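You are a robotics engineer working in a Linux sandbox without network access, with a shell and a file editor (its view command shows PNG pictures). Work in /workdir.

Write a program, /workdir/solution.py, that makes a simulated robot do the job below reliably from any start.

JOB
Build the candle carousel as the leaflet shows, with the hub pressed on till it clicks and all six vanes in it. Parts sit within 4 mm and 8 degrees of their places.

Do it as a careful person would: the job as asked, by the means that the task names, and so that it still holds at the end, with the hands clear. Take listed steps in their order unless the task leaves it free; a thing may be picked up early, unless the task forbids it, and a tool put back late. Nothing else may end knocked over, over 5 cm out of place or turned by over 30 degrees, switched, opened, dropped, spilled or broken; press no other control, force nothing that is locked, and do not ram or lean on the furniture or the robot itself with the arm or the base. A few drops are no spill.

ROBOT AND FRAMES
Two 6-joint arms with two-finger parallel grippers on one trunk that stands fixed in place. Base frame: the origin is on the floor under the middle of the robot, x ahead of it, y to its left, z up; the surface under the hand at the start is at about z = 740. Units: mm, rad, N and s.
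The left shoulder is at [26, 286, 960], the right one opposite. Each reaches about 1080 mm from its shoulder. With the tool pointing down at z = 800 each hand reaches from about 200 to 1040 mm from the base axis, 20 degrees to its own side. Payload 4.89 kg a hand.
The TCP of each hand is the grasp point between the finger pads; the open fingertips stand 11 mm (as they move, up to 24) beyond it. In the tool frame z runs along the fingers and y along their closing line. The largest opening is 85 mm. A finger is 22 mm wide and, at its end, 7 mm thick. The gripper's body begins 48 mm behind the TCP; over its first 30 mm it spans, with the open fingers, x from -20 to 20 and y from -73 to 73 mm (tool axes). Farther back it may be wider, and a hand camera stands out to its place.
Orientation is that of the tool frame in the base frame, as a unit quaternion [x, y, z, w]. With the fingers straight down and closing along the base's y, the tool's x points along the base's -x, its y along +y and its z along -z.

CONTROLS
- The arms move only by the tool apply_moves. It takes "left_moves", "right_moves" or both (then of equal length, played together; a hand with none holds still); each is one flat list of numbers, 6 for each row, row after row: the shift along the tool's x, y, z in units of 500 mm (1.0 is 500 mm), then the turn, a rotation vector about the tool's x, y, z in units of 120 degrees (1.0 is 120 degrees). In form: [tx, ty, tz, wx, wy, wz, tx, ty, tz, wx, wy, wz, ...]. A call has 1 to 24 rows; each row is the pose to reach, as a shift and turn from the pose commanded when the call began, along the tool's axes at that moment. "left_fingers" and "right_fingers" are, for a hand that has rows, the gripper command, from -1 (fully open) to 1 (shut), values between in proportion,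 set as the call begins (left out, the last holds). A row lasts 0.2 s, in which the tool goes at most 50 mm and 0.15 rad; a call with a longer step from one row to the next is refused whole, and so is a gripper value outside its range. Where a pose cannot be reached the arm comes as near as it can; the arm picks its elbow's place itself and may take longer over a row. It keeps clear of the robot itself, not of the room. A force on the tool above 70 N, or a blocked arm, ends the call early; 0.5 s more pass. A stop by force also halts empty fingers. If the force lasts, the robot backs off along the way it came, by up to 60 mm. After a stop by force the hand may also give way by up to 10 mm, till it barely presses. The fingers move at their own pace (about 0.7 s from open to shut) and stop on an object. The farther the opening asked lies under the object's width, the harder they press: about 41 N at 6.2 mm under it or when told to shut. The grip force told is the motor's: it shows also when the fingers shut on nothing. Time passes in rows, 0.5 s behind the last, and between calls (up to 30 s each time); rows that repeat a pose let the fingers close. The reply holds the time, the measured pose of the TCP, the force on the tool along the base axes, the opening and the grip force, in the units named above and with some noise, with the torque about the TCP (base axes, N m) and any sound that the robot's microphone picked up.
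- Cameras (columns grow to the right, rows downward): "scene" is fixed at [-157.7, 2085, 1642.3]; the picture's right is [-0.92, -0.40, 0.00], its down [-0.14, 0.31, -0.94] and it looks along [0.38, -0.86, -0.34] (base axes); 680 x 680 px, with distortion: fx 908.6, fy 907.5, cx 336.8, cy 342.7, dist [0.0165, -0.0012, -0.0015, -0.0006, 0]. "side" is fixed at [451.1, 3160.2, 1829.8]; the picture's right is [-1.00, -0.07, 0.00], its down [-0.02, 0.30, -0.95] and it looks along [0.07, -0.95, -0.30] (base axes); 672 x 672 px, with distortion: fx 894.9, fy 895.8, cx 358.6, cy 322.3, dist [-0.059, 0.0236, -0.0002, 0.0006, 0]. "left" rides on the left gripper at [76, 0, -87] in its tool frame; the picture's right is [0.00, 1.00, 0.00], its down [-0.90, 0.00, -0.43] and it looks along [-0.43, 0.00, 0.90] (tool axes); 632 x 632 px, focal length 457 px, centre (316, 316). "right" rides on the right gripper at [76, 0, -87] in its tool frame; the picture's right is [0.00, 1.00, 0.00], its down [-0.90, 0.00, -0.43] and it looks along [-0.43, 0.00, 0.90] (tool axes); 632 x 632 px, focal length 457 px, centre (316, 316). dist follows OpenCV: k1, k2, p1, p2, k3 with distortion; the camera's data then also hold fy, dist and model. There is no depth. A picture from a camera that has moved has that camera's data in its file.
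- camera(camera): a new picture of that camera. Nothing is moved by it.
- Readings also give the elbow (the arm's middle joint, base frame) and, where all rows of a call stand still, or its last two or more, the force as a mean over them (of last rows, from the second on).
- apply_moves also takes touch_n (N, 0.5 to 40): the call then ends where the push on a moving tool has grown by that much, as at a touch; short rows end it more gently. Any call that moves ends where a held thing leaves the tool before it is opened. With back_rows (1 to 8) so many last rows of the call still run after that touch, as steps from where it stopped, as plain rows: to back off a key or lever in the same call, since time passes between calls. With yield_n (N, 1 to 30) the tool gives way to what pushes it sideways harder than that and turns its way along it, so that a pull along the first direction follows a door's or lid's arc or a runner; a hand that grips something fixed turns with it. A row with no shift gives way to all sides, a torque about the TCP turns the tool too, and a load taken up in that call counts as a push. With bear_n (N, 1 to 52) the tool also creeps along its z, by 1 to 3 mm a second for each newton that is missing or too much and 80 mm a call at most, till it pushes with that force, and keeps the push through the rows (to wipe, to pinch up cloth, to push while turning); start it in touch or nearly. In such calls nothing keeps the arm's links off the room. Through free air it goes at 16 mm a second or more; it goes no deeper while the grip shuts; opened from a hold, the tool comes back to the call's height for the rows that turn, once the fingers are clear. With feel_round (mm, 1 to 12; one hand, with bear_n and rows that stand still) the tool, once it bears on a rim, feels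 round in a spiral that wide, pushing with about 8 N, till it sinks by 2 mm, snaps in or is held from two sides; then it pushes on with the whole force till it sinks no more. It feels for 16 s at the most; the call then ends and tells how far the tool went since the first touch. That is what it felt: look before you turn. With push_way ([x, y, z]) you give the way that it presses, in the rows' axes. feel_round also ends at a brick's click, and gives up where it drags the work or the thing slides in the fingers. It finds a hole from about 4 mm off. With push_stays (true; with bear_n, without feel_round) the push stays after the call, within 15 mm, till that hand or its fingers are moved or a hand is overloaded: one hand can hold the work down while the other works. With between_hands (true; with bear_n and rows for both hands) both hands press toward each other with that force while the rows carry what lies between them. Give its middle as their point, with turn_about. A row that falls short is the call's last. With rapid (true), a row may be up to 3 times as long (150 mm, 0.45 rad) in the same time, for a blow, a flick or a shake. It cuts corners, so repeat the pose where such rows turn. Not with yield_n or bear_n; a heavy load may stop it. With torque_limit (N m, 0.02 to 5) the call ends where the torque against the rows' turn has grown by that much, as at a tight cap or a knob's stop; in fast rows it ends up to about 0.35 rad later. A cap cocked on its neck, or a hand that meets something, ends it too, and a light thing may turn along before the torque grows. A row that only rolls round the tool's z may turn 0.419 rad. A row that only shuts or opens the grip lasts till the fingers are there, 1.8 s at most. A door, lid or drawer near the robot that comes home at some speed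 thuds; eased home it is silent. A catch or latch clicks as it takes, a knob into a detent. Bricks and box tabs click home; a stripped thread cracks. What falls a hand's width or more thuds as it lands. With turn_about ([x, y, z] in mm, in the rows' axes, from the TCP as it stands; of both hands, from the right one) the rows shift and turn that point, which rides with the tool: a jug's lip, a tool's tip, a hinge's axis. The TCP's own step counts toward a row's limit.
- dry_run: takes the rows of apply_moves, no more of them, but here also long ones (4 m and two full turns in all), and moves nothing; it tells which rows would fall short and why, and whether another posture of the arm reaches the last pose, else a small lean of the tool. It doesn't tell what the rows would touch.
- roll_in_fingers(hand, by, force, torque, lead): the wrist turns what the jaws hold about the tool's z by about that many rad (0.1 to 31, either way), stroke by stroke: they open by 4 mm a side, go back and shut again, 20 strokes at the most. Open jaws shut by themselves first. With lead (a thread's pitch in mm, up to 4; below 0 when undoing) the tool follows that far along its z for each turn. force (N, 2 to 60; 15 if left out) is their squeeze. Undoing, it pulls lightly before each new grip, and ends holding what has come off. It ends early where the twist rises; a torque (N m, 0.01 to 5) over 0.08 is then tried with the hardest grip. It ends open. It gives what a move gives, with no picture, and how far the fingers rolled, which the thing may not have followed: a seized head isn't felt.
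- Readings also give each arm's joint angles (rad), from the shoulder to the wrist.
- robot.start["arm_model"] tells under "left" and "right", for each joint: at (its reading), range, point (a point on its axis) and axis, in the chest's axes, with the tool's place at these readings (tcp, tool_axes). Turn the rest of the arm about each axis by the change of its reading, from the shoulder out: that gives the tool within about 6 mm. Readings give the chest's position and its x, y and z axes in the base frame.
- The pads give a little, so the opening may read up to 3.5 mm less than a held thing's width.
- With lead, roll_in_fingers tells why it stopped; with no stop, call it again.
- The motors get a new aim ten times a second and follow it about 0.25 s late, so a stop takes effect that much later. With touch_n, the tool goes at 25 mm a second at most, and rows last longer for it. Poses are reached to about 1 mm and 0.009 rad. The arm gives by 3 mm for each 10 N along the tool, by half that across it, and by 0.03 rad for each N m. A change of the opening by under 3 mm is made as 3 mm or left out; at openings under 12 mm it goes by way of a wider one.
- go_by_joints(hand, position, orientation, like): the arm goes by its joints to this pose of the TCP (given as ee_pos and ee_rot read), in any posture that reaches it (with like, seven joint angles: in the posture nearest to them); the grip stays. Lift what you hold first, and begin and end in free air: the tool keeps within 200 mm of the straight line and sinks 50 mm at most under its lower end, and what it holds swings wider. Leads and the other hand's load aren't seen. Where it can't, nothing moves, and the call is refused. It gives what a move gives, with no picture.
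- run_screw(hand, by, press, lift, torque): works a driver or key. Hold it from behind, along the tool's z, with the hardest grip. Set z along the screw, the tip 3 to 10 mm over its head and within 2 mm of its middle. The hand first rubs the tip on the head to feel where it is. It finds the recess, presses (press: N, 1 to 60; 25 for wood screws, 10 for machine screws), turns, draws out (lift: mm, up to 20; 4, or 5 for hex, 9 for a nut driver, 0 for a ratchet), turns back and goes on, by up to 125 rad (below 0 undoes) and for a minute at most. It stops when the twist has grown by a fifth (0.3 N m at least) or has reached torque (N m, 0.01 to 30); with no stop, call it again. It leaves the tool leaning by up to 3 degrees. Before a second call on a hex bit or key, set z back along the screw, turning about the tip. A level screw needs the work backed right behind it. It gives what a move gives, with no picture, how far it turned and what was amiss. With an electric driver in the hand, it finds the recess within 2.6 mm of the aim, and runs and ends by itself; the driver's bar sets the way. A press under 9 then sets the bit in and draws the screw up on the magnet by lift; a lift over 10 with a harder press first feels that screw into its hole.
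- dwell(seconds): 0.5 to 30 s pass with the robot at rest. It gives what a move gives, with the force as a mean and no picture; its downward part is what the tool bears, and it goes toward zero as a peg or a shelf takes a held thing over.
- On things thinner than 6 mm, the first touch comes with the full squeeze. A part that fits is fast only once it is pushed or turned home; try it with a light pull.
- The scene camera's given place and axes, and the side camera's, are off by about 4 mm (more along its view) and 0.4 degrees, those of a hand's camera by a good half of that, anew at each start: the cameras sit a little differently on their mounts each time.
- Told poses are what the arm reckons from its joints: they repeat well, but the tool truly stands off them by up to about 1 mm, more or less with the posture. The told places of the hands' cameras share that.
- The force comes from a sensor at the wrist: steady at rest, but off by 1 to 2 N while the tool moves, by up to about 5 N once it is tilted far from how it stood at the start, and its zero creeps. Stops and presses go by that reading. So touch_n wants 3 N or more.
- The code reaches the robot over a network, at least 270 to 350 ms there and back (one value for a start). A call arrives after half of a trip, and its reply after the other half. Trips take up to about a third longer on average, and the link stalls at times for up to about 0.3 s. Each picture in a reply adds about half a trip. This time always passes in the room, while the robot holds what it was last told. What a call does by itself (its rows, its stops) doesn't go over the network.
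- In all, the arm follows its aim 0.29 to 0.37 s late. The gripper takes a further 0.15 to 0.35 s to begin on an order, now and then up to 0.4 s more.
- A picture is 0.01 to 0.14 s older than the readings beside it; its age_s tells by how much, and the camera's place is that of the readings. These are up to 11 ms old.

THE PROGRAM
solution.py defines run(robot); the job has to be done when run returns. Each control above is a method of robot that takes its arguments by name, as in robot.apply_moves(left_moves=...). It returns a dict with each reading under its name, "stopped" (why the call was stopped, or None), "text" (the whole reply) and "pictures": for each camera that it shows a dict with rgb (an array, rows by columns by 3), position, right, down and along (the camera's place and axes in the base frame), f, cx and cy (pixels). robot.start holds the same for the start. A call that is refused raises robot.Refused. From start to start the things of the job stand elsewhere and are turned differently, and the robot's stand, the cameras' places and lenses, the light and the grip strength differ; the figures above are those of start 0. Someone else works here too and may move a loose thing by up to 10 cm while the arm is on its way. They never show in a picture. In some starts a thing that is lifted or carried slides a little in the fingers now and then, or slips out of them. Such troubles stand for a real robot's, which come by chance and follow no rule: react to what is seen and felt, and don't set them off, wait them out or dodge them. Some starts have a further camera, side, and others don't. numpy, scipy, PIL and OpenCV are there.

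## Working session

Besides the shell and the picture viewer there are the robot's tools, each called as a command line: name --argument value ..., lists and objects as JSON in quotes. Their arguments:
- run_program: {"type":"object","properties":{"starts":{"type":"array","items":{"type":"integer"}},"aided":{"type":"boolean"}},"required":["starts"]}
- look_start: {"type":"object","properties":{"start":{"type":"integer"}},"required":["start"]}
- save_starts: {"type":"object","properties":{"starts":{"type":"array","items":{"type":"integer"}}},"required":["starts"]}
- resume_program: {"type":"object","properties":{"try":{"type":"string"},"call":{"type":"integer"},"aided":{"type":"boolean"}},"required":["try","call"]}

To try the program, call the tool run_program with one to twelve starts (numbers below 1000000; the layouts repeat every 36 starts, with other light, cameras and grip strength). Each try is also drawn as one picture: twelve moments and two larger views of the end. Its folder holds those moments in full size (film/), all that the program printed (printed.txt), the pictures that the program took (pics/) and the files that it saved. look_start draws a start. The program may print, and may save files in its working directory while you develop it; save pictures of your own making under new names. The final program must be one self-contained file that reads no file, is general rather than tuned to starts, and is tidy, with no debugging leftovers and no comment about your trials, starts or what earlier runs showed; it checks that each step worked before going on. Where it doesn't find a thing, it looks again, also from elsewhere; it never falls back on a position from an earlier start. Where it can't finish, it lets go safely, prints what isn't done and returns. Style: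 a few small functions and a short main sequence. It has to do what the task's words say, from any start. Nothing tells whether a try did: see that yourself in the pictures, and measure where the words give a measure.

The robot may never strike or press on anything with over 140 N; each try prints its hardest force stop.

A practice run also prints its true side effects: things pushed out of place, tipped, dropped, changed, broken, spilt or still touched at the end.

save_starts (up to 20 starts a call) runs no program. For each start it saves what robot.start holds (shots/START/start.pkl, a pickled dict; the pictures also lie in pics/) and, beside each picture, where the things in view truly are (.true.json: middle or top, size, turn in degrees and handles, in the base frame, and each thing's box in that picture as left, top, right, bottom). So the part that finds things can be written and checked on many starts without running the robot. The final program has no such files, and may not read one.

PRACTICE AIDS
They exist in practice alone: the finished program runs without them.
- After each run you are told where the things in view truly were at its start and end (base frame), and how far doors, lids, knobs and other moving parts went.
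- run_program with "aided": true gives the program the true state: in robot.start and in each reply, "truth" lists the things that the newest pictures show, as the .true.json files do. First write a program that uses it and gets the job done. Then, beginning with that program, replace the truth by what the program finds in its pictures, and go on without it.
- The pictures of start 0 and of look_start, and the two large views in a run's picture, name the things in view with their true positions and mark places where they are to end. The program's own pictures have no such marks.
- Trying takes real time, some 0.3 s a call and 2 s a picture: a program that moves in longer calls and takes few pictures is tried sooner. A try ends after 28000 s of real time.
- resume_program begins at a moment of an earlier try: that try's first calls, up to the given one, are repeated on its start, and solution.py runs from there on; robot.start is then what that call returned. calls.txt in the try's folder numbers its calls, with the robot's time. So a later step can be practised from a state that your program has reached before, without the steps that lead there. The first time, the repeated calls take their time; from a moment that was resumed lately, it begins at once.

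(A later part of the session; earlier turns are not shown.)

View /workdir/v/m.png

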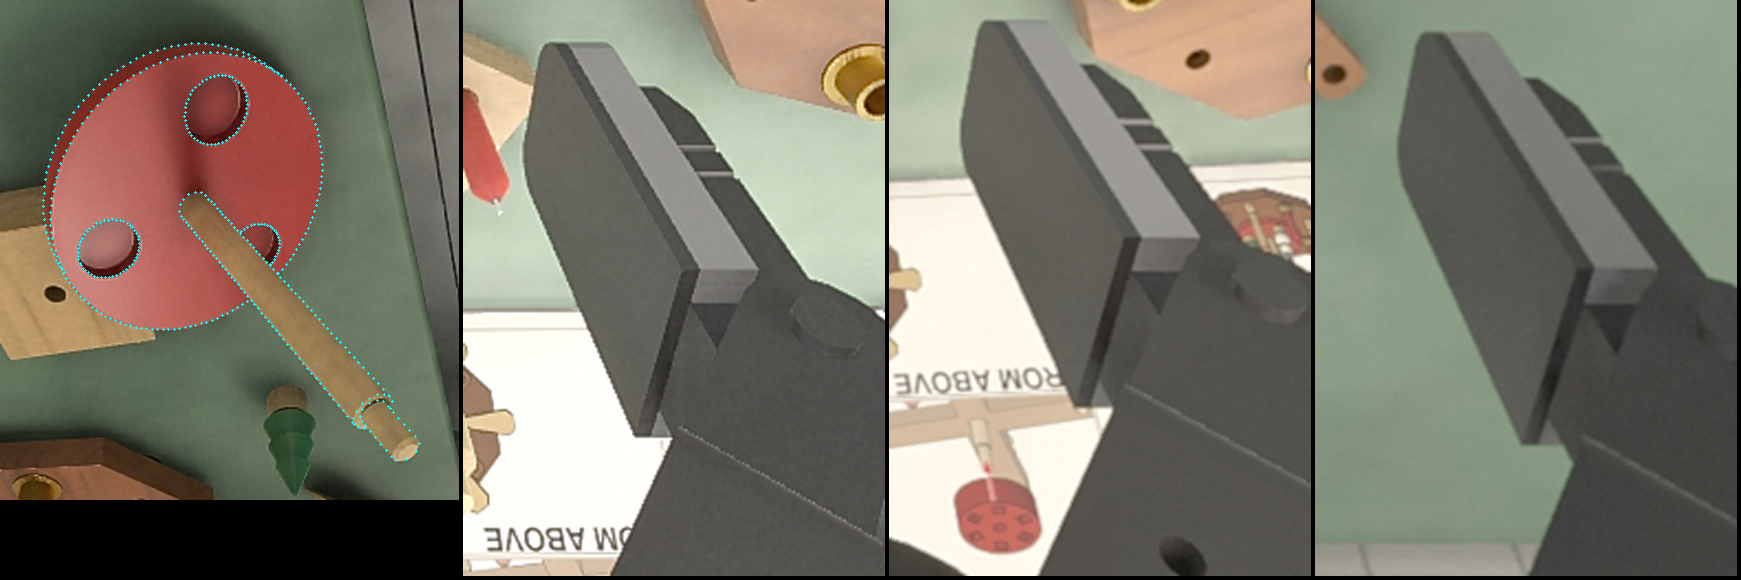

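```bash
cd /workdir; ls -la . src runs; cat src/a_geom.py src/b_shapes.py
```

```text
.:
total 88
drwxr-xr-x  9 agent agent 4096 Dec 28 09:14 .
drwxr-xr-x 22 root  root  4096 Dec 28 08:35 ..
drwxr-xr-x  2 agent agent 4096 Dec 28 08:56 __pycache__
-rw-r--r--  1 agent agent  296 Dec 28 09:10 cal005.npy
-rw-r--r--  1 agent agent 3636 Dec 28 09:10 calib0.py
-rw-r--r--  1 agent agent 1568 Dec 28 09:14 dev.py
-rw-r--r--  1 agent agent 5103 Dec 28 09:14 dims.py
-rw-r--r--  1 agent agent 4374 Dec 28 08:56 explib.py
-rw-r--r--  1 agent agent  592 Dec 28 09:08 mont.py
-rw-r--r--  1 agent agent  999 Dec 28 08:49 montage.py
drwxr-xr-x  2 agent agent 4096 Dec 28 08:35 pics
-rw-r--r--  1 agent agent 1881 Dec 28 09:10 rect.py
drwxr-xr-x  5 agent agent 4096 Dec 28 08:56 runs
drwxr-xr-x 38 agent agent 4096 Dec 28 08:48 shots
-rw-r--r--  1 agent agent 2344 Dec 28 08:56 solution.py
drwxr-xr-x  2 agent agent 4096 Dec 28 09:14 src
drwxr-xr-x  3 agent agent 4096 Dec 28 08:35 start0
-rw-r--r--  1 agent agent 1410 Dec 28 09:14 t_models.py
drwxr-xr-x  2 agent agent 4096 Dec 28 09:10 v

runs:
total 20
drwxr-xr-x 5 agent agent 4096 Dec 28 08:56 .
drwxr-xr-x 9 agent agent 4096 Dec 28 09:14 ..
drwxr-xr-x 4 agent agent 4096 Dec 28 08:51 003_start0
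drwxr-xr-x 4 agent agent 4096 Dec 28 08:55 004_start0
drwxr-xr-x 4 agent agent 4096 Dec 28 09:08 005_start0

src:
total 28
drwxr-xr-x 2 agent agent 4096 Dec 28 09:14 .
drwxr-xr-x 9 agent agent 4096 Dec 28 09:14 ..
-rw-r--r-- 1 agent agent 2040 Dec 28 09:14 a_geom.py
-rw-r--r-- 1 agent agent 7234 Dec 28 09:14 b_shapes.py
-rw-r--r-- 1 agent agent 7296 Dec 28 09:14 c_vision.py
"""Builds the candle carousel: turntable, figures, candles, posts, yoke, hub and vanes.

The parts are found by colour and fitted by their edges in the hand cameras. Each one is gripped in a way that
suits both where it lies and where it goes, measured again in the fingers, lowered by touch and then checked.
Lengths are in mm, forces in N; poses are 4 x 4 matrices in the robot's base frame.
"""
import itertools

import cv2
import numpy as np
from scipy.spatial import ConvexHull, cKDTree
from scipy.spatial.transform import Rotation

TABLE = 740.0
UP = np.array([0.0, 0.0, 1.0])
SIDES = ("left", "right")
inv, norm = np.linalg.inv, np.linalg.norm
random = np.random.default_rng(0)


# ---------------------------------------------------------------- poses

def pose(position=(0, 0, 0), axes=np.eye(3)):
    matrix = np.eye(4)
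    matrix[:3, :3], matrix[:3, 3] = axes, position
    return matrix


def shift(x=0.0, y=0.0, z=0.0):
    return pose((x, y, z))


def turn(axis, degrees):
    i, j = {"x": (1, 2), "y": (2, 0), "z": (0, 1)}[axis]
    matrix, cos, sin = np.eye(4), np.cos(np.radians(degrees)), np.sin(np.radians(degrees))
    matrix[i, i], matrix[i, j], matrix[j, i], matrix[j, j] = cos, -sin, sin, cos
    return matrix


def twist(step):
    """The pose of a shift followed by a rotation vector."""
    return pose(step[:3], Rotation.from_rotvec(step[3:]).as_matrix())


def untwist(matrix):
    return np.r_[matrix[:3, 3], Rotation.from_matrix(matrix[:3, :3]).as_rotvec()]


def apply(matrix, points):
    return np.asarray(points) @ matrix[:3, :3].T + matrix[:3, 3]


def unit(vectors):
    return vectors / (norm(vectors, axis=-1, keepdims=True) + 1e-9)


def heading(vector):
    return np.degrees(np.arctan2(vector[1], vector[0]))


def angle(a, b):
    return np.degrees(np.arccos(np.clip(unit(a) @ unit(b), -1, 1)))


def around(count, radius, first=0.0):
    """Poses evenly spread on a circle, their x axes pointing outward."""
    return [turn("z", first + 360 * i / count) @ shift(radius) for i in range(count)]


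# ---------------------------------------------------------------- shapes of the parts

COLOURS = ("table", "green", "red", "wood", "brown", "brass", "white", "black")


def level(outline, z, at=np.eye(4)):
    return apply(at, np.c_[outline, np.full(len(outline), z)])


def circle(radius, count=None, first=0.0):
    count = count or (24 if radius < 16 else 64)
    angles = np.radians(first) + np.arange(count) * 2 * np.pi / count
    return radius * np.c_[np.cos(angles), np.sin(angles)]


def oblong(x0, x1, y0, y1):
    return np.array([[x0, y0], [x1, y0], [x1, y1], [x0, y1]], float)


def square(half):
    return oblong(-half, half, -half, half)


def lathe(colour, profile, at=np.eye(4)):
    """A turned piece from (radius, height) pairs."""
    count = len(circle(max(radius for radius, _ in profile)))
    return colour, np.array([level(circle(radius, count), z, at) for radius, z in profile])


def prism(colour, outline, z0, z1, at=np.eye(4)):
    return colour, np.array([level(outline, z0, at), level(outline, z1, at)])


def mirrored(half):
    """A closed outline from its half below the x axis."""
    return np.array(half + [(x, -y) for x, y in reversed(half)], float)


class Shape:
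    """Pieces, each a colour and a stack of outlines, and the rims of the holes in them."""

    def __init__(self, pieces, holes=(), spacing=2.5):
        self.solids, edges, skin = [], [], []
        for colour, rings in pieces:
            faces = self.face_normals(rings)
            after = np.roll(rings, -1, axis=1)
            edges += [self.sample(rings, after, faces[:-1], faces[1:], spacing),
                      self.sample(rings[:-1], rings[1:], faces[1:-1], np.roll(faces[1:-1], 1, axis=1), spacing)]
            skin.append(self.cover(rings, faces, COLOURS.index(colour), 1.4 * spacing))
            self.solids += [self.planes(np.vstack(pair)) for pair in zip(rings, rings[1:])
                            if norm(pair[0].mean(0) - pair[1].mean(0)) > 0.9]
        for rim in holes:
            faces = np.tile(UP, (len(rim), 1))
            edges.append(self.sample(rim, np.roll(rim, -1, axis=0), faces, -faces, 0.6 * spacing))
        self.edges, self.skin = np.vstack(edges), np.vstack(skin)
        self.points = self.skin[:, :3]
        self.centre = (self.points.min(0) + self.points.max(0)) / 2
        self.radius = norm(self.points - self.centre, axis=1).max()

    @staticmethod
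    def face_normals(rings):
        after = np.roll(rings, -1, axis=1)
        walls = unit(np.cross(after[1:] - rings[:-1], rings[1:] - after[:-1]))
        cap = np.broadcast_to(unit(rings[-1].mean(0) - rings[0].mean(0)), rings[:1].shape)
        return np.vstack([-cap, walls, cap])

    @staticmethod
    def sample(starts, ends, faces, others, spacing):
        """Rows of point, direction and the normals of the two faces that meet there."""
        starts, ends, faces, others = (a.reshape(-1, 3) for a in (starts, ends, faces, others))
        total = np.r_[0, np.cumsum(norm(ends - starts, axis=1))]
        places = np.arange(spacing / 2, total[-1], spacing)
        i = np.searchsorted(total, places) - 1
        along = unit(ends - starts)[i]
        return np.hstack([starts[i] + along * (places - total[i])[:, None], along, faces[i], others[i]])

    @staticmethod
    def cover(rings, faces, colour, spacing):
        """Rows of point, normal and colour all over the surface."""
        ends = np.broadcast_to(rings.mean(1, keepdims=True), rings.shape)
        rings = np.vstack([ends[:1], rings, ends[-1:]])
        after, rows = np.roll(rings, -1, axis=1), []
        across = int(norm(after - rings, axis=2).max() / spacing) + 2
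        for k in range(len(rings) - 1):
            along = int(norm(rings[k + 1] - rings[k], axis=1).max() / spacing) + 2
            s, t = np.meshgrid(np.linspace(0, 1, 2 * across)[:-1], np.linspace(0, 1, 2 * along))
            s, t = s.reshape(-1, 1, 1), t.reshape(-1, 1, 1)
            points = (1 - t) * ((1 - s) * rings[k] + s * after[k]) + t * ((1 - s) * rings[k + 1] + s * after[k + 1])
            rows.append(np.dstack([points, np.broadcast_to(faces[k], points.shape)]).reshape(-1, 6))
        rows = random.permutation(np.vstack(rows))
        rows = rows[np.unique(np.round(rows[:, :3] / spacing), axis=0, return_index=True)[1]]
        return np.c_[rows, np.full(len(rows), colour)]

    @staticmethod
    def planes(corners):
        centre = corners.mean(0)
        return np.unique(ConvexHull(corners).equations.round(4), axis=0), centre, norm(corners - centre, axis=1).max()


CUPS, POST_HOLES, POCKETS, SOCKETS = around(4, 80), around(4, 80, 45), around(3, 36), around(6, 20)
RACK_SLOTS = [shift(0, y) for y in (-82.5, -27.5, 27.5, 82.5)]
VANE_SLOTS = [shift(-20, y) for y in range(-115, 116, 46)]
FOOT = lathe("wood", [(10.2, 0), (11, 0.8), (11, 15)])
YOKE_BAR = np.array([(-88, -12), (88, -12), (93, -7), (93, 7), (88, 12), (-88, 12), (-93, 7), (-93, -7)], float)

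SHAPES = {
    "base": Shape(
        [prism("brown", circle(106, 8, 22.5), 8, 28), lathe("brass", [(15, 28), (15, 36)])]
        + [lathe("brass", [(14, 28), (14, 29.5), (9.8, 29.5), (9.8, 44)], at) for at in CUPS],
        [level(circle(4.4), 36)] + [level(circle(7.4), 44, at) for at in CUPS]
        + [level(circle(5.4), 28, at) for at in POST_HOLES]),
    "turntable": Shape(
        [lathe("wood", [(3, 0), (4, 1), (4, 14)]), lathe("red", [(55, 14), (55, 24)]),
         lathe("wood", [(6, 24), (6, 160), (4, 160), (4, 173), (3, 174)])],
        [level(circle(11.6), 24, at) for at in POCKETS]),
    "snowman": Shape(
        [FOOT, lathe("white", [(6.5, 15), (10.8, 19), (12.8, 24), (12.8, 29), (10.8, 34), (6.5, 38), (8.8, 41.5),
                               (9.5, 45.5), (8.8, 49.5), (6, 53.5)]),
         lathe("black", [(9.5, 53.5), (9.5, 55), (6, 55), (6, 65)])]),
    "tree": Shape(
        [FOOT, lathe("green", [(14, 19), (8.5, 33), (12, 33), (6.3, 46), (9, 46), (0.8, 64)])]),
    "candle": Shape([lathe("red", [(6.2, 0), (7, 0.8), (7, 61.5), (1.5, 69)])]),
    "post": Shape(
        [lathe("wood", [(4, 0), (5, 1), (5, 14), (9, 14), (9, 27.5), (6, 32), (8.5, 37), (6.5, 43), (8.1, 60),
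                        (8.1, 83), (6.5, 100), (8.5, 106), (6, 111), (9, 115.5), (9, 129), (5, 129), (5, 142),
                        (4, 143)])]),
    "yoke": Shape(
        [prism("brown", YOKE_BAR, 0, 12, turn("z", yaw)) for yaw in (0, 90)],
        [level(circle(7), 12)] + [level(circle(6.1), 12, at) for at in CUPS]),
    "hub": Shape(
        [lathe("red", [(29, 0), (29, 18)])],
        [level(circle(4.3), 18)] + [level(square(4.4), 18, at) for at in SOCKETS]),
    "vane": Shape(
        [prism("wood", oblong(-7, 36, -6, 6), 0, 12), prism("wood", square(4), -14, 0),
         prism("wood", mirrored([(28, -8), (95, -20), (103, -12)]), -1.25, 1.25, shift(z=6) @ turn("x", 35))],
        spacing=2.0),
    "rack": Shape(
        [prism("wood", oblong(-45, 45, -110, 110), 0, 22)],
        [level(circle(7.8), 22, shift(-28) @ at) for at in RACK_SLOTS]),
    "tray": Shape(
        [prism("wood", oblong(-45, 45, -138, 138), 0, 22)], [level(square(4.6), 22, at) for at in VANE_SLOTS]),
    "block": Shape([prism("wood", square(35), 0, 30)], [level(circle(4.6), 30)]),
}
```

```bash
cd /workdir; cat src/c_vision.py; cat dev.py; cat explib.py
```

```text
# ---------------------------------------------------------------- seeing

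class Thing:
    """A part or a piece of furniture as last seen."""

    def __init__(self, kind, at, shape=None):
        self.kind, self.at, self.shape, self.seat = kind, at, shape or SHAPES[kind], None

    @property
    def centre(self):
        return apply(self.at, self.shape.centre)


class View:
    """A picture of a hand's camera."""

    def __init__(self, picture, hand):
        self.hand, self.rgb = hand, picture["rgb"]
        self.told = pose(picture["position"], np.c_[picture["right"], picture["down"], picture["along"]])
        self.focal, self.middle = picture["f"], np.array([picture["cx"], picture["cy"]]) - 0.5
        self.gap = hand.gap
        mix = np.float32([[0.33, 0.33, 0.33], [0.9, -0.9, 0], [0.3, 0.3, -0.6]])
        self.channels = cv2.GaussianBlur(cv2.transform(self.rgb.astype(np.float32), mix), (0, 0), 0.7)

    @property
    def camera(self):
        return self.told @ self.hand.mount_error

    def project(self, points):
        local = apply(inv(self.camera), points)
        return local[..., :2] / np.maximum(local[..., 2:], 1) * self.focal + self.middle

    def sees(self, points, things, itself=None):
        """Which of the points are in the picture and hidden by none of the things."""
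        pixels, size = self.project(points), np.array(self.rgb.shape[1::-1])
        seen = ((pixels > 3) & (pixels < size - 4)).all(1)
        for thing in things:
            i = np.flatnonzero(seen)
            back = inv(thing.at)
            seen[i] = ~hidden(thing.shape, apply(back, self.camera[:3, 3]), apply(back, points[i]), thing is itself)
        return seen


def passes(rays, centre, radius):
    """Which rays from the origin come within the radius of the centre."""
    t = np.clip(rays @ centre / (rays * rays).sum(1), 0, 1)
    return norm(rays * t[:, None] - centre, axis=1) < radius


def hidden(shape, eye, points, own):
    """Which points the shape hides from the eye; its own points count as hidden only from well inside it."""
    rays, result = points - eye, np.zeros(len(points), bool)
    if not passes(rays, shape.centre - eye, shape.radius + 1).any():
        return result
    for planes, centre, radius in shape.solids:
        i = np.flatnonzero(passes(rays, centre - eye, radius + 1) & ~result)
        height = planes[:, :3] @ eye + planes[:, 3] + (0.2 if own else -0.3)
        rate = rays[i] @ planes[:, :3].T + 1e-9
        t = -height / rate
        result[i] = np.where(rate < 0, t, 0).max(1) < np.minimum(np.where(rate > 0, t, 1).min(1), 0.995)
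    return result


def outline(thing, view, others, most=260):
    """Points and directions, in the thing's frame, of its visible creases and silhouette."""
    edges = thing.shape.edges
    toward = unit(apply(inv(thing.at), view.camera[:3, 3]) - edges[:, :3])
    first, second = (edges[:, 6:9] * toward).sum(1), (edges[:, 9:] * toward).sum(1)
    crease = (edges[:, 6:9] * edges[:, 9:]).sum(1) < 0.5
    edges = edges[(first * second < 0) | (crease & (first > 0))]
    edges = edges[random.permutation(len(edges))[:3 * most]]
    edges = edges[view.sees(apply(thing.at, edges[:, :3]), others + [thing], thing)][:most]
    return edges[:, :3], edges[:, 3:6]


def edge_peaks(view, pixels, normals, reach, count=4):
    """Offsets and strengths of the clearest edges that cross each normal within reach."""
    steps = np.arange(-reach - 1.5, reach + 1.6, 0.5)
    along = normals[:, ::-1] * [1, -1]
    profile = 0
    for side in (-1.5, 0, 1.5):
        grid = ((pixels + side * along)[:, None] + normals[:, None] * steps[:, None]).astype(np.float32)
        profile = profile + cv2.remap(view.channels, grid, None, cv2.INTER_CUBIC, borderMode=cv2.BORDER_REPLICATE) / 3
    slope = norm(profile[:, 4:] - profile[:, :-4], axis=2)
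    before, peak, after = slope[:, :-2], slope[:, 1:-1], slope[:, 2:]
    offsets = steps[3:-3] + 0.25 * (before - after) / np.minimum(before - 2 * peak + after, -1e-6)
    contrast = peak / (profile[:, 3:-3, 0] + 30)
    strong = np.clip(3 * peak / (cv2.dilate(peak, np.ones((1, 15))) + 1e-6) - 1, 0, 1)
    strength = np.where((peak > before) & (peak >= after), strong * contrast ** 2 / (contrast ** 2 + 0.07 ** 2), 0)
    best = np.argsort(-strength, axis=1)[:, :count]
    return np.clip(np.take_along_axis(offsets, best, 1), -reach, reach), np.take_along_axis(strength, best, 1)


def measure(thing, view, edges, frame, reach):
    """Edge peaks beside the outline, and how it moves with a twist of the thing in the frame or of the camera."""
    points = apply(thing.at, edges[0])
    pixels, camera = view.project(points), view.camera
    along = unit(view.project(points + 0.1 * edges[1] @ thing.at[:3, :3].T) - pixels)
    normals = along[:, ::-1] * [1, -1]
    local = apply(inv(camera), points)
    pull = np.c_[normals, -(normals * local[:, :2]).sum(1) / local[:, 2]] * view.focal / local[:, 2:]
    inside = pull @ camera[:3, :3].T @ frame[:3, :3]
    by_thing = np.c_[inside, np.cross(apply(inv(frame), points), inside)]
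    return (*edge_peaks(view, pixels, normals, reach), by_thing, -np.c_[pull, np.cross(local, pull)])


def solve(offsets, strengths, jacobian, spread, done, reach, noise=1.5):
    """The step that best lays an outline on the edge peaks; `done` was already stepped away from the prior."""
    def kernel(steps, width):
        return strengths * np.exp(-0.5 * ((offsets - (steps @ jacobian.T)[..., None]) / width) ** 2)

    information = jacobian.T @ jacobian / len(jacobian) / (reach / 2.5) ** 2 + np.diag(spread ** -2.0)
    steps = random.multivariate_normal(np.zeros(len(spread)), inv(information), 300 if reach > 5 else 1)
    steps[0] = 0
    steps = steps[np.argsort(-kernel(steps, max(reach / 6, 1)).max(2).sum(1))[:5]]
    for width in np.geomspace(max(reach / 4, 1.2), 0.7, 8):
        weights = kernel(steps, width)
        weights /= weights.sum(2, keepdims=True) + 0.15
        scale = (noise * width / 0.7) ** -2
        steps = np.array([np.linalg.solve(scale * (jacobian.T * w.sum(1)) @ jacobian + np.diag(spread ** -2.0),
                                          scale * jacobian.T @ (w * offsets).sum(1) - done / spread ** 2)
                          for w in weights])
    merits = kernel(steps, 0.9).max(2).sum(1) - 2 * (((steps + done) / spread) ** 2).sum(1)
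    best = np.argmax(merits)
    return steps[best], kernel(steps[best], 0.9).max(1)


def fit(thing, views, others, spread, frame=None, reach=12):
    """Moves the thing onto its edges, within the spread (mm and degrees, in the frame). Returns the share matched."""
    spread, done, matched = np.r_[spread[:3], np.radians(spread[3:])], np.zeros(6), np.zeros(1)
    frame = pose(thing.centre) if frame is None else frame
    for reach in (reach, 4, 3):
        outlines = [(view, outline(thing, view, others)) for view in views]
        data = [measure(thing, view, edges, frame, reach) for view, edges in outlines if len(edges[0]) > 8]
        if not data:
            return 0.0
        offsets, strengths, jacobian, _ = map(np.vstack, zip(*data))
        step, matched = solve(offsets, strengths, jacobian, spread, done, reach)
        thing.at, done = frame @ twist(step) @ inv(frame) @ thing.at, done + step
    return matched.mean()


import glob,pickle,time
exec(''.join(open(f).read() for f in sorted(glob.glob('/workdir/src/[a-z]_*.py'))))
class FakeHand:
    def __init__(s,err=np.eye(4),gap=85): s.mount_error=err;s.gap=gap
def draw(view,things,zoom=3,pad=25,others=None,box=None):
    P=[]
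    for t in things:
        e=outline(t,view,[o for o in (others or things) if o is not t],most=3000);P.append(view.project(apply(t.at,e[0])))
    P=np.vstack(P)
    if len(P)==0: return np.zeros((10,10,3),np.uint8)
    lo=np.maximum(P.min(0)-pad,0).astype(int);hi=np.minimum(P.max(0)+pad,631).astype(int)
    if box is not None: lo,hi=np.array(box[:2]),np.array(box[2:])
    if zoom>20: zoom=zoom/max(hi-lo)
    im=cv2.resize(view.rgb[lo[1]:hi[1],lo[0]:hi[0]],None,fx=zoom,fy=zoom,interpolation=cv2.INTER_CUBIC)
    for u in (P-lo+.5)*zoom-.5: cv2.circle(im,(int(round(u[0])),int(round(u[1]))),1,(0,255,255) if zoom>1.5 else (0,0,255),-1 if zoom>1.5 else 0)
    return im
def sheet(ims,out='/workdir/v/m.png',width=1800):
    rows=[[]]
    for i in ims:
        if sum(j.shape[1]+4 for j in rows[-1])+i.shape[1]+4>width and rows[-1]: rows.append([])
        rows[-1].append(i)
    R=[]
    for r in rows:
        h=max(i.shape[0] for i in r);x=np.hstack([np.pad(i,((0,h-i.shape[0]+4),(0,4),(0,0))) for i in r]);R.append(x)
    w=max(x.shape[1] for x in R)
    cv2.imwrite(out,np.vstack([np.pad(x,((0,0),(0,w-x.shape[1]),(0,0))) for x in R])[:,:,::-1])
def show(T): return np.r_[T[:3,3],Rotation.from_matrix(T[:3,:3]).as_euler('xyz',degrees=True)].round(2)
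np.set_printoptions(suppress=True,linewidth=170)
import numpy as np, pickle, os
from scipy.spatial.transform import Rotation as Rot
DOWN=np.diag([-1.,1,-1])
def rz(a): return Rot.from_euler('z',a,degrees=True).as_matrix()
def ry(a): return Rot.from_euler('y',a,degrees=True).as_matrix()
def rx(a): return Rot.from_euler('x',a,degrees=True).as_matrix()
def pose(p=(0,0,0),R=np.eye(3)):
    T=np.eye(4);T[:3,:3]=R;T[:3,3]=p;return T
inv=np.linalg.inv
def unit(v): v=np.asarray(v,float); return v/np.linalg.norm(v)
MIR=np.diag([1.,-1,1,1]); B=np.array([60.,-420,960]); Z=np.array([0,0,1.])
LO=np.array([-2.9,-1.6,0.15,-1.1,0.2,-3.0]);HI=np.array([2.9,1.9,2.8,4.7,2.9,3.0])
def ik(side,T):
    if side=='left': T=MIR@T@MIR
    z=T[:3,2];C=T[:3,3]-242*z-B;rho=np.hypot(*C[:2])
    if rho<140: return None
    q0=np.arctan2(C[1],C[0])-np.arcsin(134/rho)
    u=np.array([np.cos(q0),np.sin(q0),0]);n=np.cross(Z,u)
    q5=np.arccos(z@n);a=np.arctan2(-z@u,-z[2]);w=np.cos(a)*u-np.sin(a)*Z
    W=C-100*w;r,h=W@u,W[2];c=(r*r+h*h-425**2-392**2)/(2*425*392)
    if abs(c)>1: return None
    q3=np.arccos(c);q1=np.arctan2(r,h)-np.arctan2(392*np.sin(q3),425+392*c)
    q6=np.arctan2(T[:3,1]@w,-T[:3,0]@w)
    q=np.array([q0,q1,q3,q1+q3-a,q5,q6])
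    return q if (q>LO).all() and (q<HI).all() else None
def fk(side,q):
    u=np.array([np.cos(q[0]),np.sin(q[0]),0]);n=np.cross(Z,u);a=q[1]+q[2]-q[3]
    w=np.cos(a)*u-np.sin(a)*Z;za=np.sin(a)*u+np.cos(a)*Z
    z=-za*np.sin(q[4])+n*np.cos(q[4])
    W=B+425*(np.sin(q[1])*u+np.cos(q[1])*Z)+392*(np.sin(q[1]+q[2])*u+np.cos(q[1]+q[2])*Z)
    x=-w*np.cos(q[5])+np.cross(z,-w)*np.sin(q[5])
    T=pose(W+134*n+100*w+242*z,np.c_[x,np.cross(z,x),z])
    return MIR@T@MIR if side=='left' else T
def tool(p,yaw=0,tilt=0):
    "tilt>0: tool points away from the camera side (camera low)"
    return pose(p,rz(yaw)@ry(-tilt)@DOWN)
def campose(pic): return pose(pic['position'],np.c_[pic['right'],pic['down'],pic['along']])
class Arm:
    def __init__(s,robot,name):
        s.r=robot;s.n=name;s.sync(robot.start)
        s.mount=inv(s.T)@campose(robot.start['pictures'][name]) if robot.start.get('pictures',{}).get(name) else None
    def sync(s,rep):
        s.r.last=rep;s.rep=rep;s.T=pose(rep[s.n+'_ee_pos'],Rot.from_quat(rep[s.n+'_ee_rot']).as_matrix())
        s.gap=rep[s.n+'_finger_gap'];s.F=np.array(rep[s.n+'_force'])
    def run(s,poses,gap=None,**kw):
        poses=list(poses)
        while poses:
            part,poses=poses[:20],poses[20:];rows=[]
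            for P in part:
                D=inv(s.T)@P;rows+=list(D[:3,3]/500)+list(Rot.from_matrix(D[:3,:3]).as_rotvec()/np.radians(120))
            a={s.n+'_moves':[float(x) for x in rows]}
            if gap is not None: a[s.n+'_fingers']=float(np.clip(1-2*gap/85,-1,1))
            s.sync(s.r.apply_moves(**a,**kw))
            if 'out of reach' in s.rep['text']: print('OUT OF REACH',s.rep['text'])
            if s.rep['stopped']: print('stopped:',s.rep['stopped']); break
        return s.rep
    def line(s,T,step=40,hold=1,**kw):
        D=inv(s.T)@T;w=Rot.from_matrix(D[:3,:3]).as_rotvec()
        n=max(1,int(np.ceil(max(np.linalg.norm(D[:3,3])/step,np.linalg.norm(w)/0.13))))
        return s.run([s.T@pose(D[:3,3]*i/n,Rot.from_rotvec(w*i/n).as_matrix()) for i in range(1,n+1)]+[T]*hold,**kw)
    def shift(s,d,**kw): return s.line(pose(d)@s.T,**kw)
    def jgo(s,T,**kw):
        q0=ik(s.n,s.T);q1=ik(s.n,T)
        if q1 is None: print('NO IK',s.n,T[:3,3]); return None
        n=1
        while True:
            P=[fk(s.n,q0+(q1-q0)*i/n) for i in range(n+1)]
            if all(np.linalg.norm(a[:3,3]-b[:3,3])<44 and Rot.from_matrix(a[:3,:3].T@b[:3,:3]).magnitude()<0.13 for a,b in zip(P,P[1:])): break
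            n+=1
        return s.run(P[1:]+[T],**kw)
    def grip(s,gap): return s.run([s.T]*2,gap=gap)
    def view(s,target,dist,az,pitch,v=-0.2,roll=0):
        "tool pose from which the camera sees target; pitch: angle of the ray from straight down, az: its heading"
        d=rz(az)@ry(-pitch)@[0,0,-1.];right=rz(az)@[0,1.,0]
        R=np.c_[right,np.cross(d,right),d]@rz(roll)@rx(np.degrees(np.arctan(v)))
        return pose(np.array(target)-dist*d,R)@inv(s.mount)
    def shot(s,tag,cam=None):
        rep=s.r.camera(camera=cam or s.n); rep['last']=s.r.last
        pickle.dump(rep,open(f'{tag}.pkl','wb'))
        return rep
def truth(robot,name): return [t for t in robot.start['truth'] if name in t['name']]
```

```bash
cd /workdir; cat solution.py; cat calib0.py; cat t_models.py montage.py mont.py; ls runs/005_start0 runs/005_start0/pics | head -100; cat runs/005_start0/calls.txt | head -30
```

```text
import sys; sys.path.insert(0,'/workdir')
from explib import *
class W:
    def __init__(s,r): s._r=r
    def __getattr__(s,k): return getattr(s._r,k)
def run(robot):
    robot=W(robot)
    R=Arm(robot,'right');L=Arm(robot,'left')
    b=np.array(truth(robot,'base')[0]['centre']);b[2]=775
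    def views(A,tag,t,lst):
        for i,(d,az,p) in enumerate(lst):
            T=A.view(t,d,az,p)
            if A.jgo(T): A.shot(f'{tag}{i}'); print(tag,i,T[:3,3].round(0),(A.T[:3,3]-T[:3,3]).round(2))
    L.jgo(tool([500,450,1100]))
    R.jgo(tool([650,-150,1100]))
    views(R,'baseR',b,[(300,0,0),(260,0,25),(260,60,25),(260,120,20),(260,-60,15),(260,-110,0),(240,30,50)])
    R.jgo(tool([650,-150,1100]));R.jgo(tool([500,-450,1100]));L.sync(R.rep)
    views(L,'baseL',b,[(300,0,0),(260,0,25),(260,-60,25),(260,-120,20),(260,60,15),(260,110,0),(240,-30,50),(240,-30,70)])
    L.jgo(tool([600,250,1050]))
    views(L,'yoke',[776,308,750],[(230,0,0),(200,0,40),(200,-70,40)])
    L.jgo(tool([600,350,1050]))
    views(L,'vrack',[590,280,760],[(300,0,0),(200,0,40),(200,-70,40),(200,70,40)])
    L.jgo(tool([600,450,1050]))
    views(L,'hub',[780,500,750],[(350,0,0),(200,0,0),(200,0,50),(200,-60,50)])
    L.jgo(tool([600,450,1050]))
    views(L,'vane',[527,515,750],[(180,0,0),(180,0,50),(180,-80,50),(180,80,50)])
    L.jgo(tool([500,450,1100]));R.sync(L.rep)
    views(R,'rack',[836,-250,800],[(300,-27,0),(260,-27,50),(240,-27,70),(260,50,50)])
    R.jgo(tool([600,-400,1050]))
    views(R,'tree',[737,-420,772],[(170,0,50),(170,0,72)])
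    R.jgo(tool([700,-420,1000]))
    views(R,'snow',[882,-416,772],[(170,-10,45),(170,20,60)])
    R.jgo(tool([600,-400,1100]))
    views(R,'turn',[570,-210,800],[(320,0,0),(280,70,40),(280,0,50),(280,80,72)])
    R.jgo(tool([500,-400,1100]));L.sync(R.rep)
    # the right hand seen by the left one
    R.jgo(pose([600,0,1050],rz(0)@DOWN))
    L.sync(R.rep)
    for g in (85,60,40,20,0):
        R.grip(g);R.grip(g);L.shot(f'self{g}','right');print(g,R.gap)
    R.jgo(pose([600,0,1050],rz(90)@DOWN))
    L.sync(R.rep)
    L.jgo(L.view([600,0,1120],300,-90,80))
    for g in (85,60,40,20,0):
        R.sync(L.rep);R.grip(g);R.grip(g);L.shot(f'hand{g}');print(g,R.gap)
    R.sync(L.rep);R.jgo(pose([600,0,1050],rz(0)@DOWN))
    for g in (0,85):
        R.grip(g);R.grip(g);L.shot(f'handside{g}');print(g,R.gap)
from explib import *
from mont import pic
import cv2
from scipy.optimize import least_squares
D='runs/005_start0/'
def proj(C,p,P):
    c=(np.atleast_2d(P)-C[:3,3])@C[:3,:3]; return c[:,:2]/c[:,2:]*p['f']+[p['cx']-.5,p['cy']-.5]
def circle(c,r,n=48):
    a=np.arange(n)*2*np.pi/n; return np.c_[c[0]+r*np.cos(a),c[1]+r*np.sin(a),np.full(n,c[2])]
def hole(p,c,r):
    C=campose(p);g=p['rgb'].astype(np.float32)[:,:,0]
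    u=proj(C,p,c)[0]
    if not(25<u[0]<607 and 25<u[1]<385): return None
    x0,y0=int(u[0])-24,int(u[1])-24;w=g[y0:y0+49,x0:x0+49]
    m=(w<0.55*np.median(w)).astype(np.uint8);n,l,st,ce=cv2.connectedComponentsWithStats(m)
    if n<2: return None
    k=1+np.argmin([np.hypot(*(ce[i]-24))+(100 if st[i,4]<20 else 0) for i in range(1,n)])
    u=ce[k]+[x0,y0]
    # refine on radial gradient
    sh=proj(C,p,circle(c,r))-proj(C,p,c)
    for it in range(3):
        s=np.linspace(0.6,1.4,41);pts=u+sh[:,None]*s[None,:,None]
        v=cv2.remap(cv2.GaussianBlur(g,(0,0),0.7),pts[...,0].astype(np.float32),pts[...,1].astype(np.float32),cv2.INTER_CUBIC)
        k=np.argmax(np.gradient(v,axis=1),1);e=pts[np.arange(48),k]
        f=least_squares(lambda x:((e-x[:2]-sh*x[2])*sh).sum(1)/np.linalg.norm(sh,axis=1),[*u,1],loss='soft_l1',f_scale=0.3);u=f.x[:2]
    return u,f.x[2]*r,np.median(np.abs(f.fun))
def feats(x):
    bx,by,yaw,R,z,z2=x
    return [np.array([bx+R*np.cos(np.radians(yaw+45+90*k)),by+R*np.sin(np.radians(yaw+45+90*k)),z]) for k in range(4)]+[np.array([bx,by,z2])]
x0=[753,7,-106,80,770,777]
obs=[]
for s,ids in (('R',range(1,7)),('L',range(1,7))):
    for i in ids:
        p=pic(D+f'base{s}{i}.pkl')
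        for k,c in enumerate(feats(x0)):
            h=hole(p,c,5.3 if k<4 else 4.3)
            if h and h[2]<0.3: obs.append((s,i,p,k,h[0]));print(s,i,k,np.round(h[1:],2),(h[0]-proj(campose(p),p,c)[0]).round(1),end=' | ')
def delta(d): return pose(d[:3],Rot.from_rotvec(np.array(d[3:])/1000).as_matrix())
def res(x):
    F=feats(x[:6]);r=[]
    for s,i,p,k,u in obs:
        d=x[6:12] if s=='R' else x[12:18]
        r+=list(proj(campose(p)@delta(d),p,F[k]+(x[18:21] if s=='L' else 0))[0]-u)
    return np.r_[r,x[6:18]/np.array([3,3,3,5,5,5]*2)*0.3,x[18:21]*.3]
f=least_squares(res,np.r_[x0,np.zeros(15)],loss='soft_l1',f_scale=0.5)
print();print(f.x[:6].round(2),f.x[6:12].round(2),f.x[12:18].round(2),f.x[18:].round(2));print(np.round(f.fun[:len(obs)*2],1))
np.save('cal005.npy',f.x)
for n in ['baseR1','baseR2','baseR4','baseL1','baseL4','yoke0','turn0','self85','self20']:
    r=pickle.load(open(D+n+'.pkl','rb'));s=list(r['pictures'])[0];l=r['last']
    M=inv(pose(l[s+'_ee_pos'],Rot.from_quat(l[s+'_ee_rot']).as_matrix()))@campose(r['pictures'][s]);print(n,M[:3,3].round(2),M[:3,2].round(4),M[:3,0].round(4))
print('-----')
EE={}
for s in 'RL':
  for i in range(1,7):
    r=pickle.load(open(D+f'base{s}{i}.pkl','rb'));n=list(r['pictures'])[0];l=r['last']
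    C=campose(r['pictures'][n]);M0=pose([76,0,-87],np.array([[0,-0.9026,-0.4304],[1,0,0],[0,-0.4304,0.9026]]))
    T=C@inv(M0);print(s,i,(T[:3,3]-l[n+'_ee_pos']).round(2),(Rot.from_matrix(T[:3,:3]@Rot.from_quat(l[n+'_ee_rot']).as_matrix().T).as_rotvec()*1000).round(1),l[n+'_ee_pos'])
    T[:3,3]=l[n+'_ee_pos'];EE[s,i]=T@M0
def res2(x,mode):
    F=feats(x[:6]);r=[]
    for s,i,p,k,u in obs:
        d=x[6:12] if s=='R' else x[12:18]
        r+=list(proj((EE[s,i] if mode else campose(p))@delta(d),p,F[k]+(x[18:21] if s=='L' else 0))[0]-u)
    return np.r_[r,x[6:18]/np.array([3,3,3,5,5,5]*2)*0.3,x[18:21]*.3]
for mode in (0,1):
    f=least_squares(res2,np.r_[x0,np.zeros(15)],args=(mode,));print(mode,np.std(f.fun[:len(obs)*2]),f.x.round(2))
from dev import *
CAL=np.load('cal005.npy');H={'right':FakeHand(twist(np.r_[CAL[6:9],CAL[9:12]/1000])),'left':FakeHand(twist(np.r_[CAL[12:15],CAL[15:18]/1000]))}
def V(n):
    r=pickle.load(open(f'runs/005_start0/{n}.pkl','rb'));s=list(r['pictures'])[0];return View(r['pictures'][s],H[s])
def go(kind,at,names,spread=(4,4,3,1,1,4),others=[],reach=16,n=2,zoom=560):
    t=Thing(kind,at);vs=[V(n) for n in names.split()];t0=time.time()
    q=fit(t,vs,others,np.array(spread,float),reach=reach);print(kind,round(q,2),show(t.at),round(time.time()-t0,2))
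    return t,[draw(v,[t],zoom,others=others+[t]) for v in vs[:n]]
if __name__=='__main__':
  print({k:(len(s.edges),len(s.skin),len(s.solids)) for k,s in SHAPES.items()})
  ims=[]
  b,i=go('base',shift(753,7,740)@turn('z',-106),'baseR6 baseR1 baseR2 baseR4',n=1);ims+=i
  t,i=go('hub',shift(818,522,740)@turn('z',24),'hub2 hub1 hub3',n=1);ims+=i
  t,i=go('vane',shift(527,515,751)@turn('z',-104)@turn('x',-81)@shift(-48,0,-2.5),'vane0 vane2 vane1 vane3',(4,4,3,5,5,5));ims+=i
  t,i=go('turntable',shift(553,-218,820)@turn('z',-154)@turn('y',25)@shift(z=-87),'turn1 turn3 turn0 turn2',(4,4,3,5,5,5));ims+=i
  t,i=go('rack',shift(836,-249,740)@turn('z',-27),'rack1 rack2 rack3',n=1);ims+=i
  t,i=go('tray',shift(590,291,740),'vrack0 vrack1 vrack2 vrack3',n=1);ims+=i
  t,i=go('block',shift(636,-198,740)@turn('z',12),'turn0 turn1 turn2',n=1);ims+=i
  sheet(ims)
import sys, pickle, numpy as np, cv2
def load(s): return pickle.load(open(f'shots/{s}/start.pkl','rb'))
if __name__=='__main__':
    for g in range(0,36,6):
        rows=[]
        for a in range(g,g+6,2):
            row=[]
            for s in (a,a+1):
                d=load(s)
                for c in ('right','left'):
                    im=cv2.resize(d['pictures'][c]['rgb'][:,:,::-1].copy(),(480,480),interpolation=cv2.INTER_AREA)
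                    cv2.putText(im,f'{s} {c}',(5,20),0,0.7,(0,255,255),2)
                    row.append(im)
            rows.append(np.hstack(row))
        cv2.imwrite(f'v/m{g}.png',np.vstack(rows))
    for g in range(0,36,12):
        ims=[]
        for s in range(g,g+12):
            im=cv2.resize(load(s)['pictures']['scene']['rgb'][:,:,::-1].copy(),(480,480),interpolation=cv2.INTER_AREA)
            cv2.putText(im,f'{s}',(5,20),0,0.7,(0,255,255),2); ims.append(im)
        cv2.imwrite(f'v/s{g}.png',np.vstack([np.hstack(ims[i:i+4]) for i in (0,4,8)]))
import sys,pickle,cv2,numpy as np
def pic(path):
    r=pickle.load(open(path,'rb')); return list(r['pictures'].values())[0]
def mont(ims,out,cols=3,names=None):
    ims=[np.ascontiguousarray(i[:,:,::-1]) for i in ims]
    if names:
        for i,n in zip(ims,names): cv2.putText(i,str(n),(4,16),0,0.55,(0,255,255),1)
    while len(ims)%cols: ims.append(np.zeros_like(ims[0]))
    cv2.imwrite(out,np.vstack([np.hstack(ims[i:i+cols]) for i in range(0,len(ims),cols)]))
if __name__=='__main__':
    mont([pic(f'{sys.argv[1]}/{n}.pkl')['rgb'] for n in sys.argv[2:]],'v/m.png',names=sys.argv[2:])
runs/005_start0:
baseL1.pkl
baseL2.pkl
baseL3.pkl
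baseL4.pkl
baseL5.pkl
baseL6.pkl
baseL7.pkl
baseR1.pkl
baseR2.pkl
baseR3.pkl
baseR4.pkl
baseR5.pkl
baseR6.pkl
calls.txt
film
film.png
hand0.pkl
hand20.pkl
hand40.pkl
hand60.pkl
hand85.pkl
handside0.pkl
handside85.pkl
hub0.pkl
hub1.pkl
hub2.pkl
hub3.pkl
pics
printed.txt
rack1.pkl
rack2.pkl
rack3.pkl
self0.pkl
self20.pkl
self40.pkl
self60.pkl
self85.pkl
snow0.pkl
snow1.pkl
solution.py
tree0.pkl
tree1.pkl
turn0.pkl
turn1.pkl
turn2.pkl
turn3.pkl
vane0.pkl
vane1.pkl
vane2.pkl
vane3.pkl
vrack0.pkl
vrack1.pkl
vrack2.pkl
vrack3.pkl
yoke0.pkl
yoke1.pkl
yoke2.pkl

runs/005_start0/pics:
000_left.json
000_left.png
000_right.json
000_right.png
000_scene.json
000_scene.png
000_side.json
000_side.png
005_right.json
005_right.png
007_right.json
007_right.png
010_right.json
010_right.png
014_right.json
014_right.png
017_right.json
017_right.png
021_right.json
021_right.png
026_left.json
026_left.png
029_left.json
029_left.png
031_left.json
031_left.png
035_left.json
035_left.png
038_left.json
038_left.png
042_left.json
042_left.png
044_left.json
044_left.png
048_left.json
048_left.png
051_left.json
051_left.png
053_left.json
053_left.png
1 2.7 s apply_moves
2 4.7 s apply_moves
3 7.0 s apply_moves
4 7.4 s camera
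5 10.5 s apply_moves
6 10.9 s camera
7 14.0 s apply_moves
8 14.3 s camera
9 19.5 s apply_moves
10 21.7 s apply_moves
11 22.0 s camera
12 25.0 s apply_moves
13 25.3 s camera
14 30.5 s apply_moves
15 31.7 s apply_moves
16 32.0 s camera
17 34.9 s apply_moves
18 37.9 s apply_moves
19 42.3 s apply_moves
20 42.7 s camera
21 45.8 s apply_moves
22 46.1 s camera
23 49.2 s apply_moves
24 49.5 s camera
25 54.7 s apply_moves
26 56.9 s apply_moves
27 57.2 s camera
28 60.1 s apply_moves
29 60.5 s camera
30 65.7 s apply_moves
```

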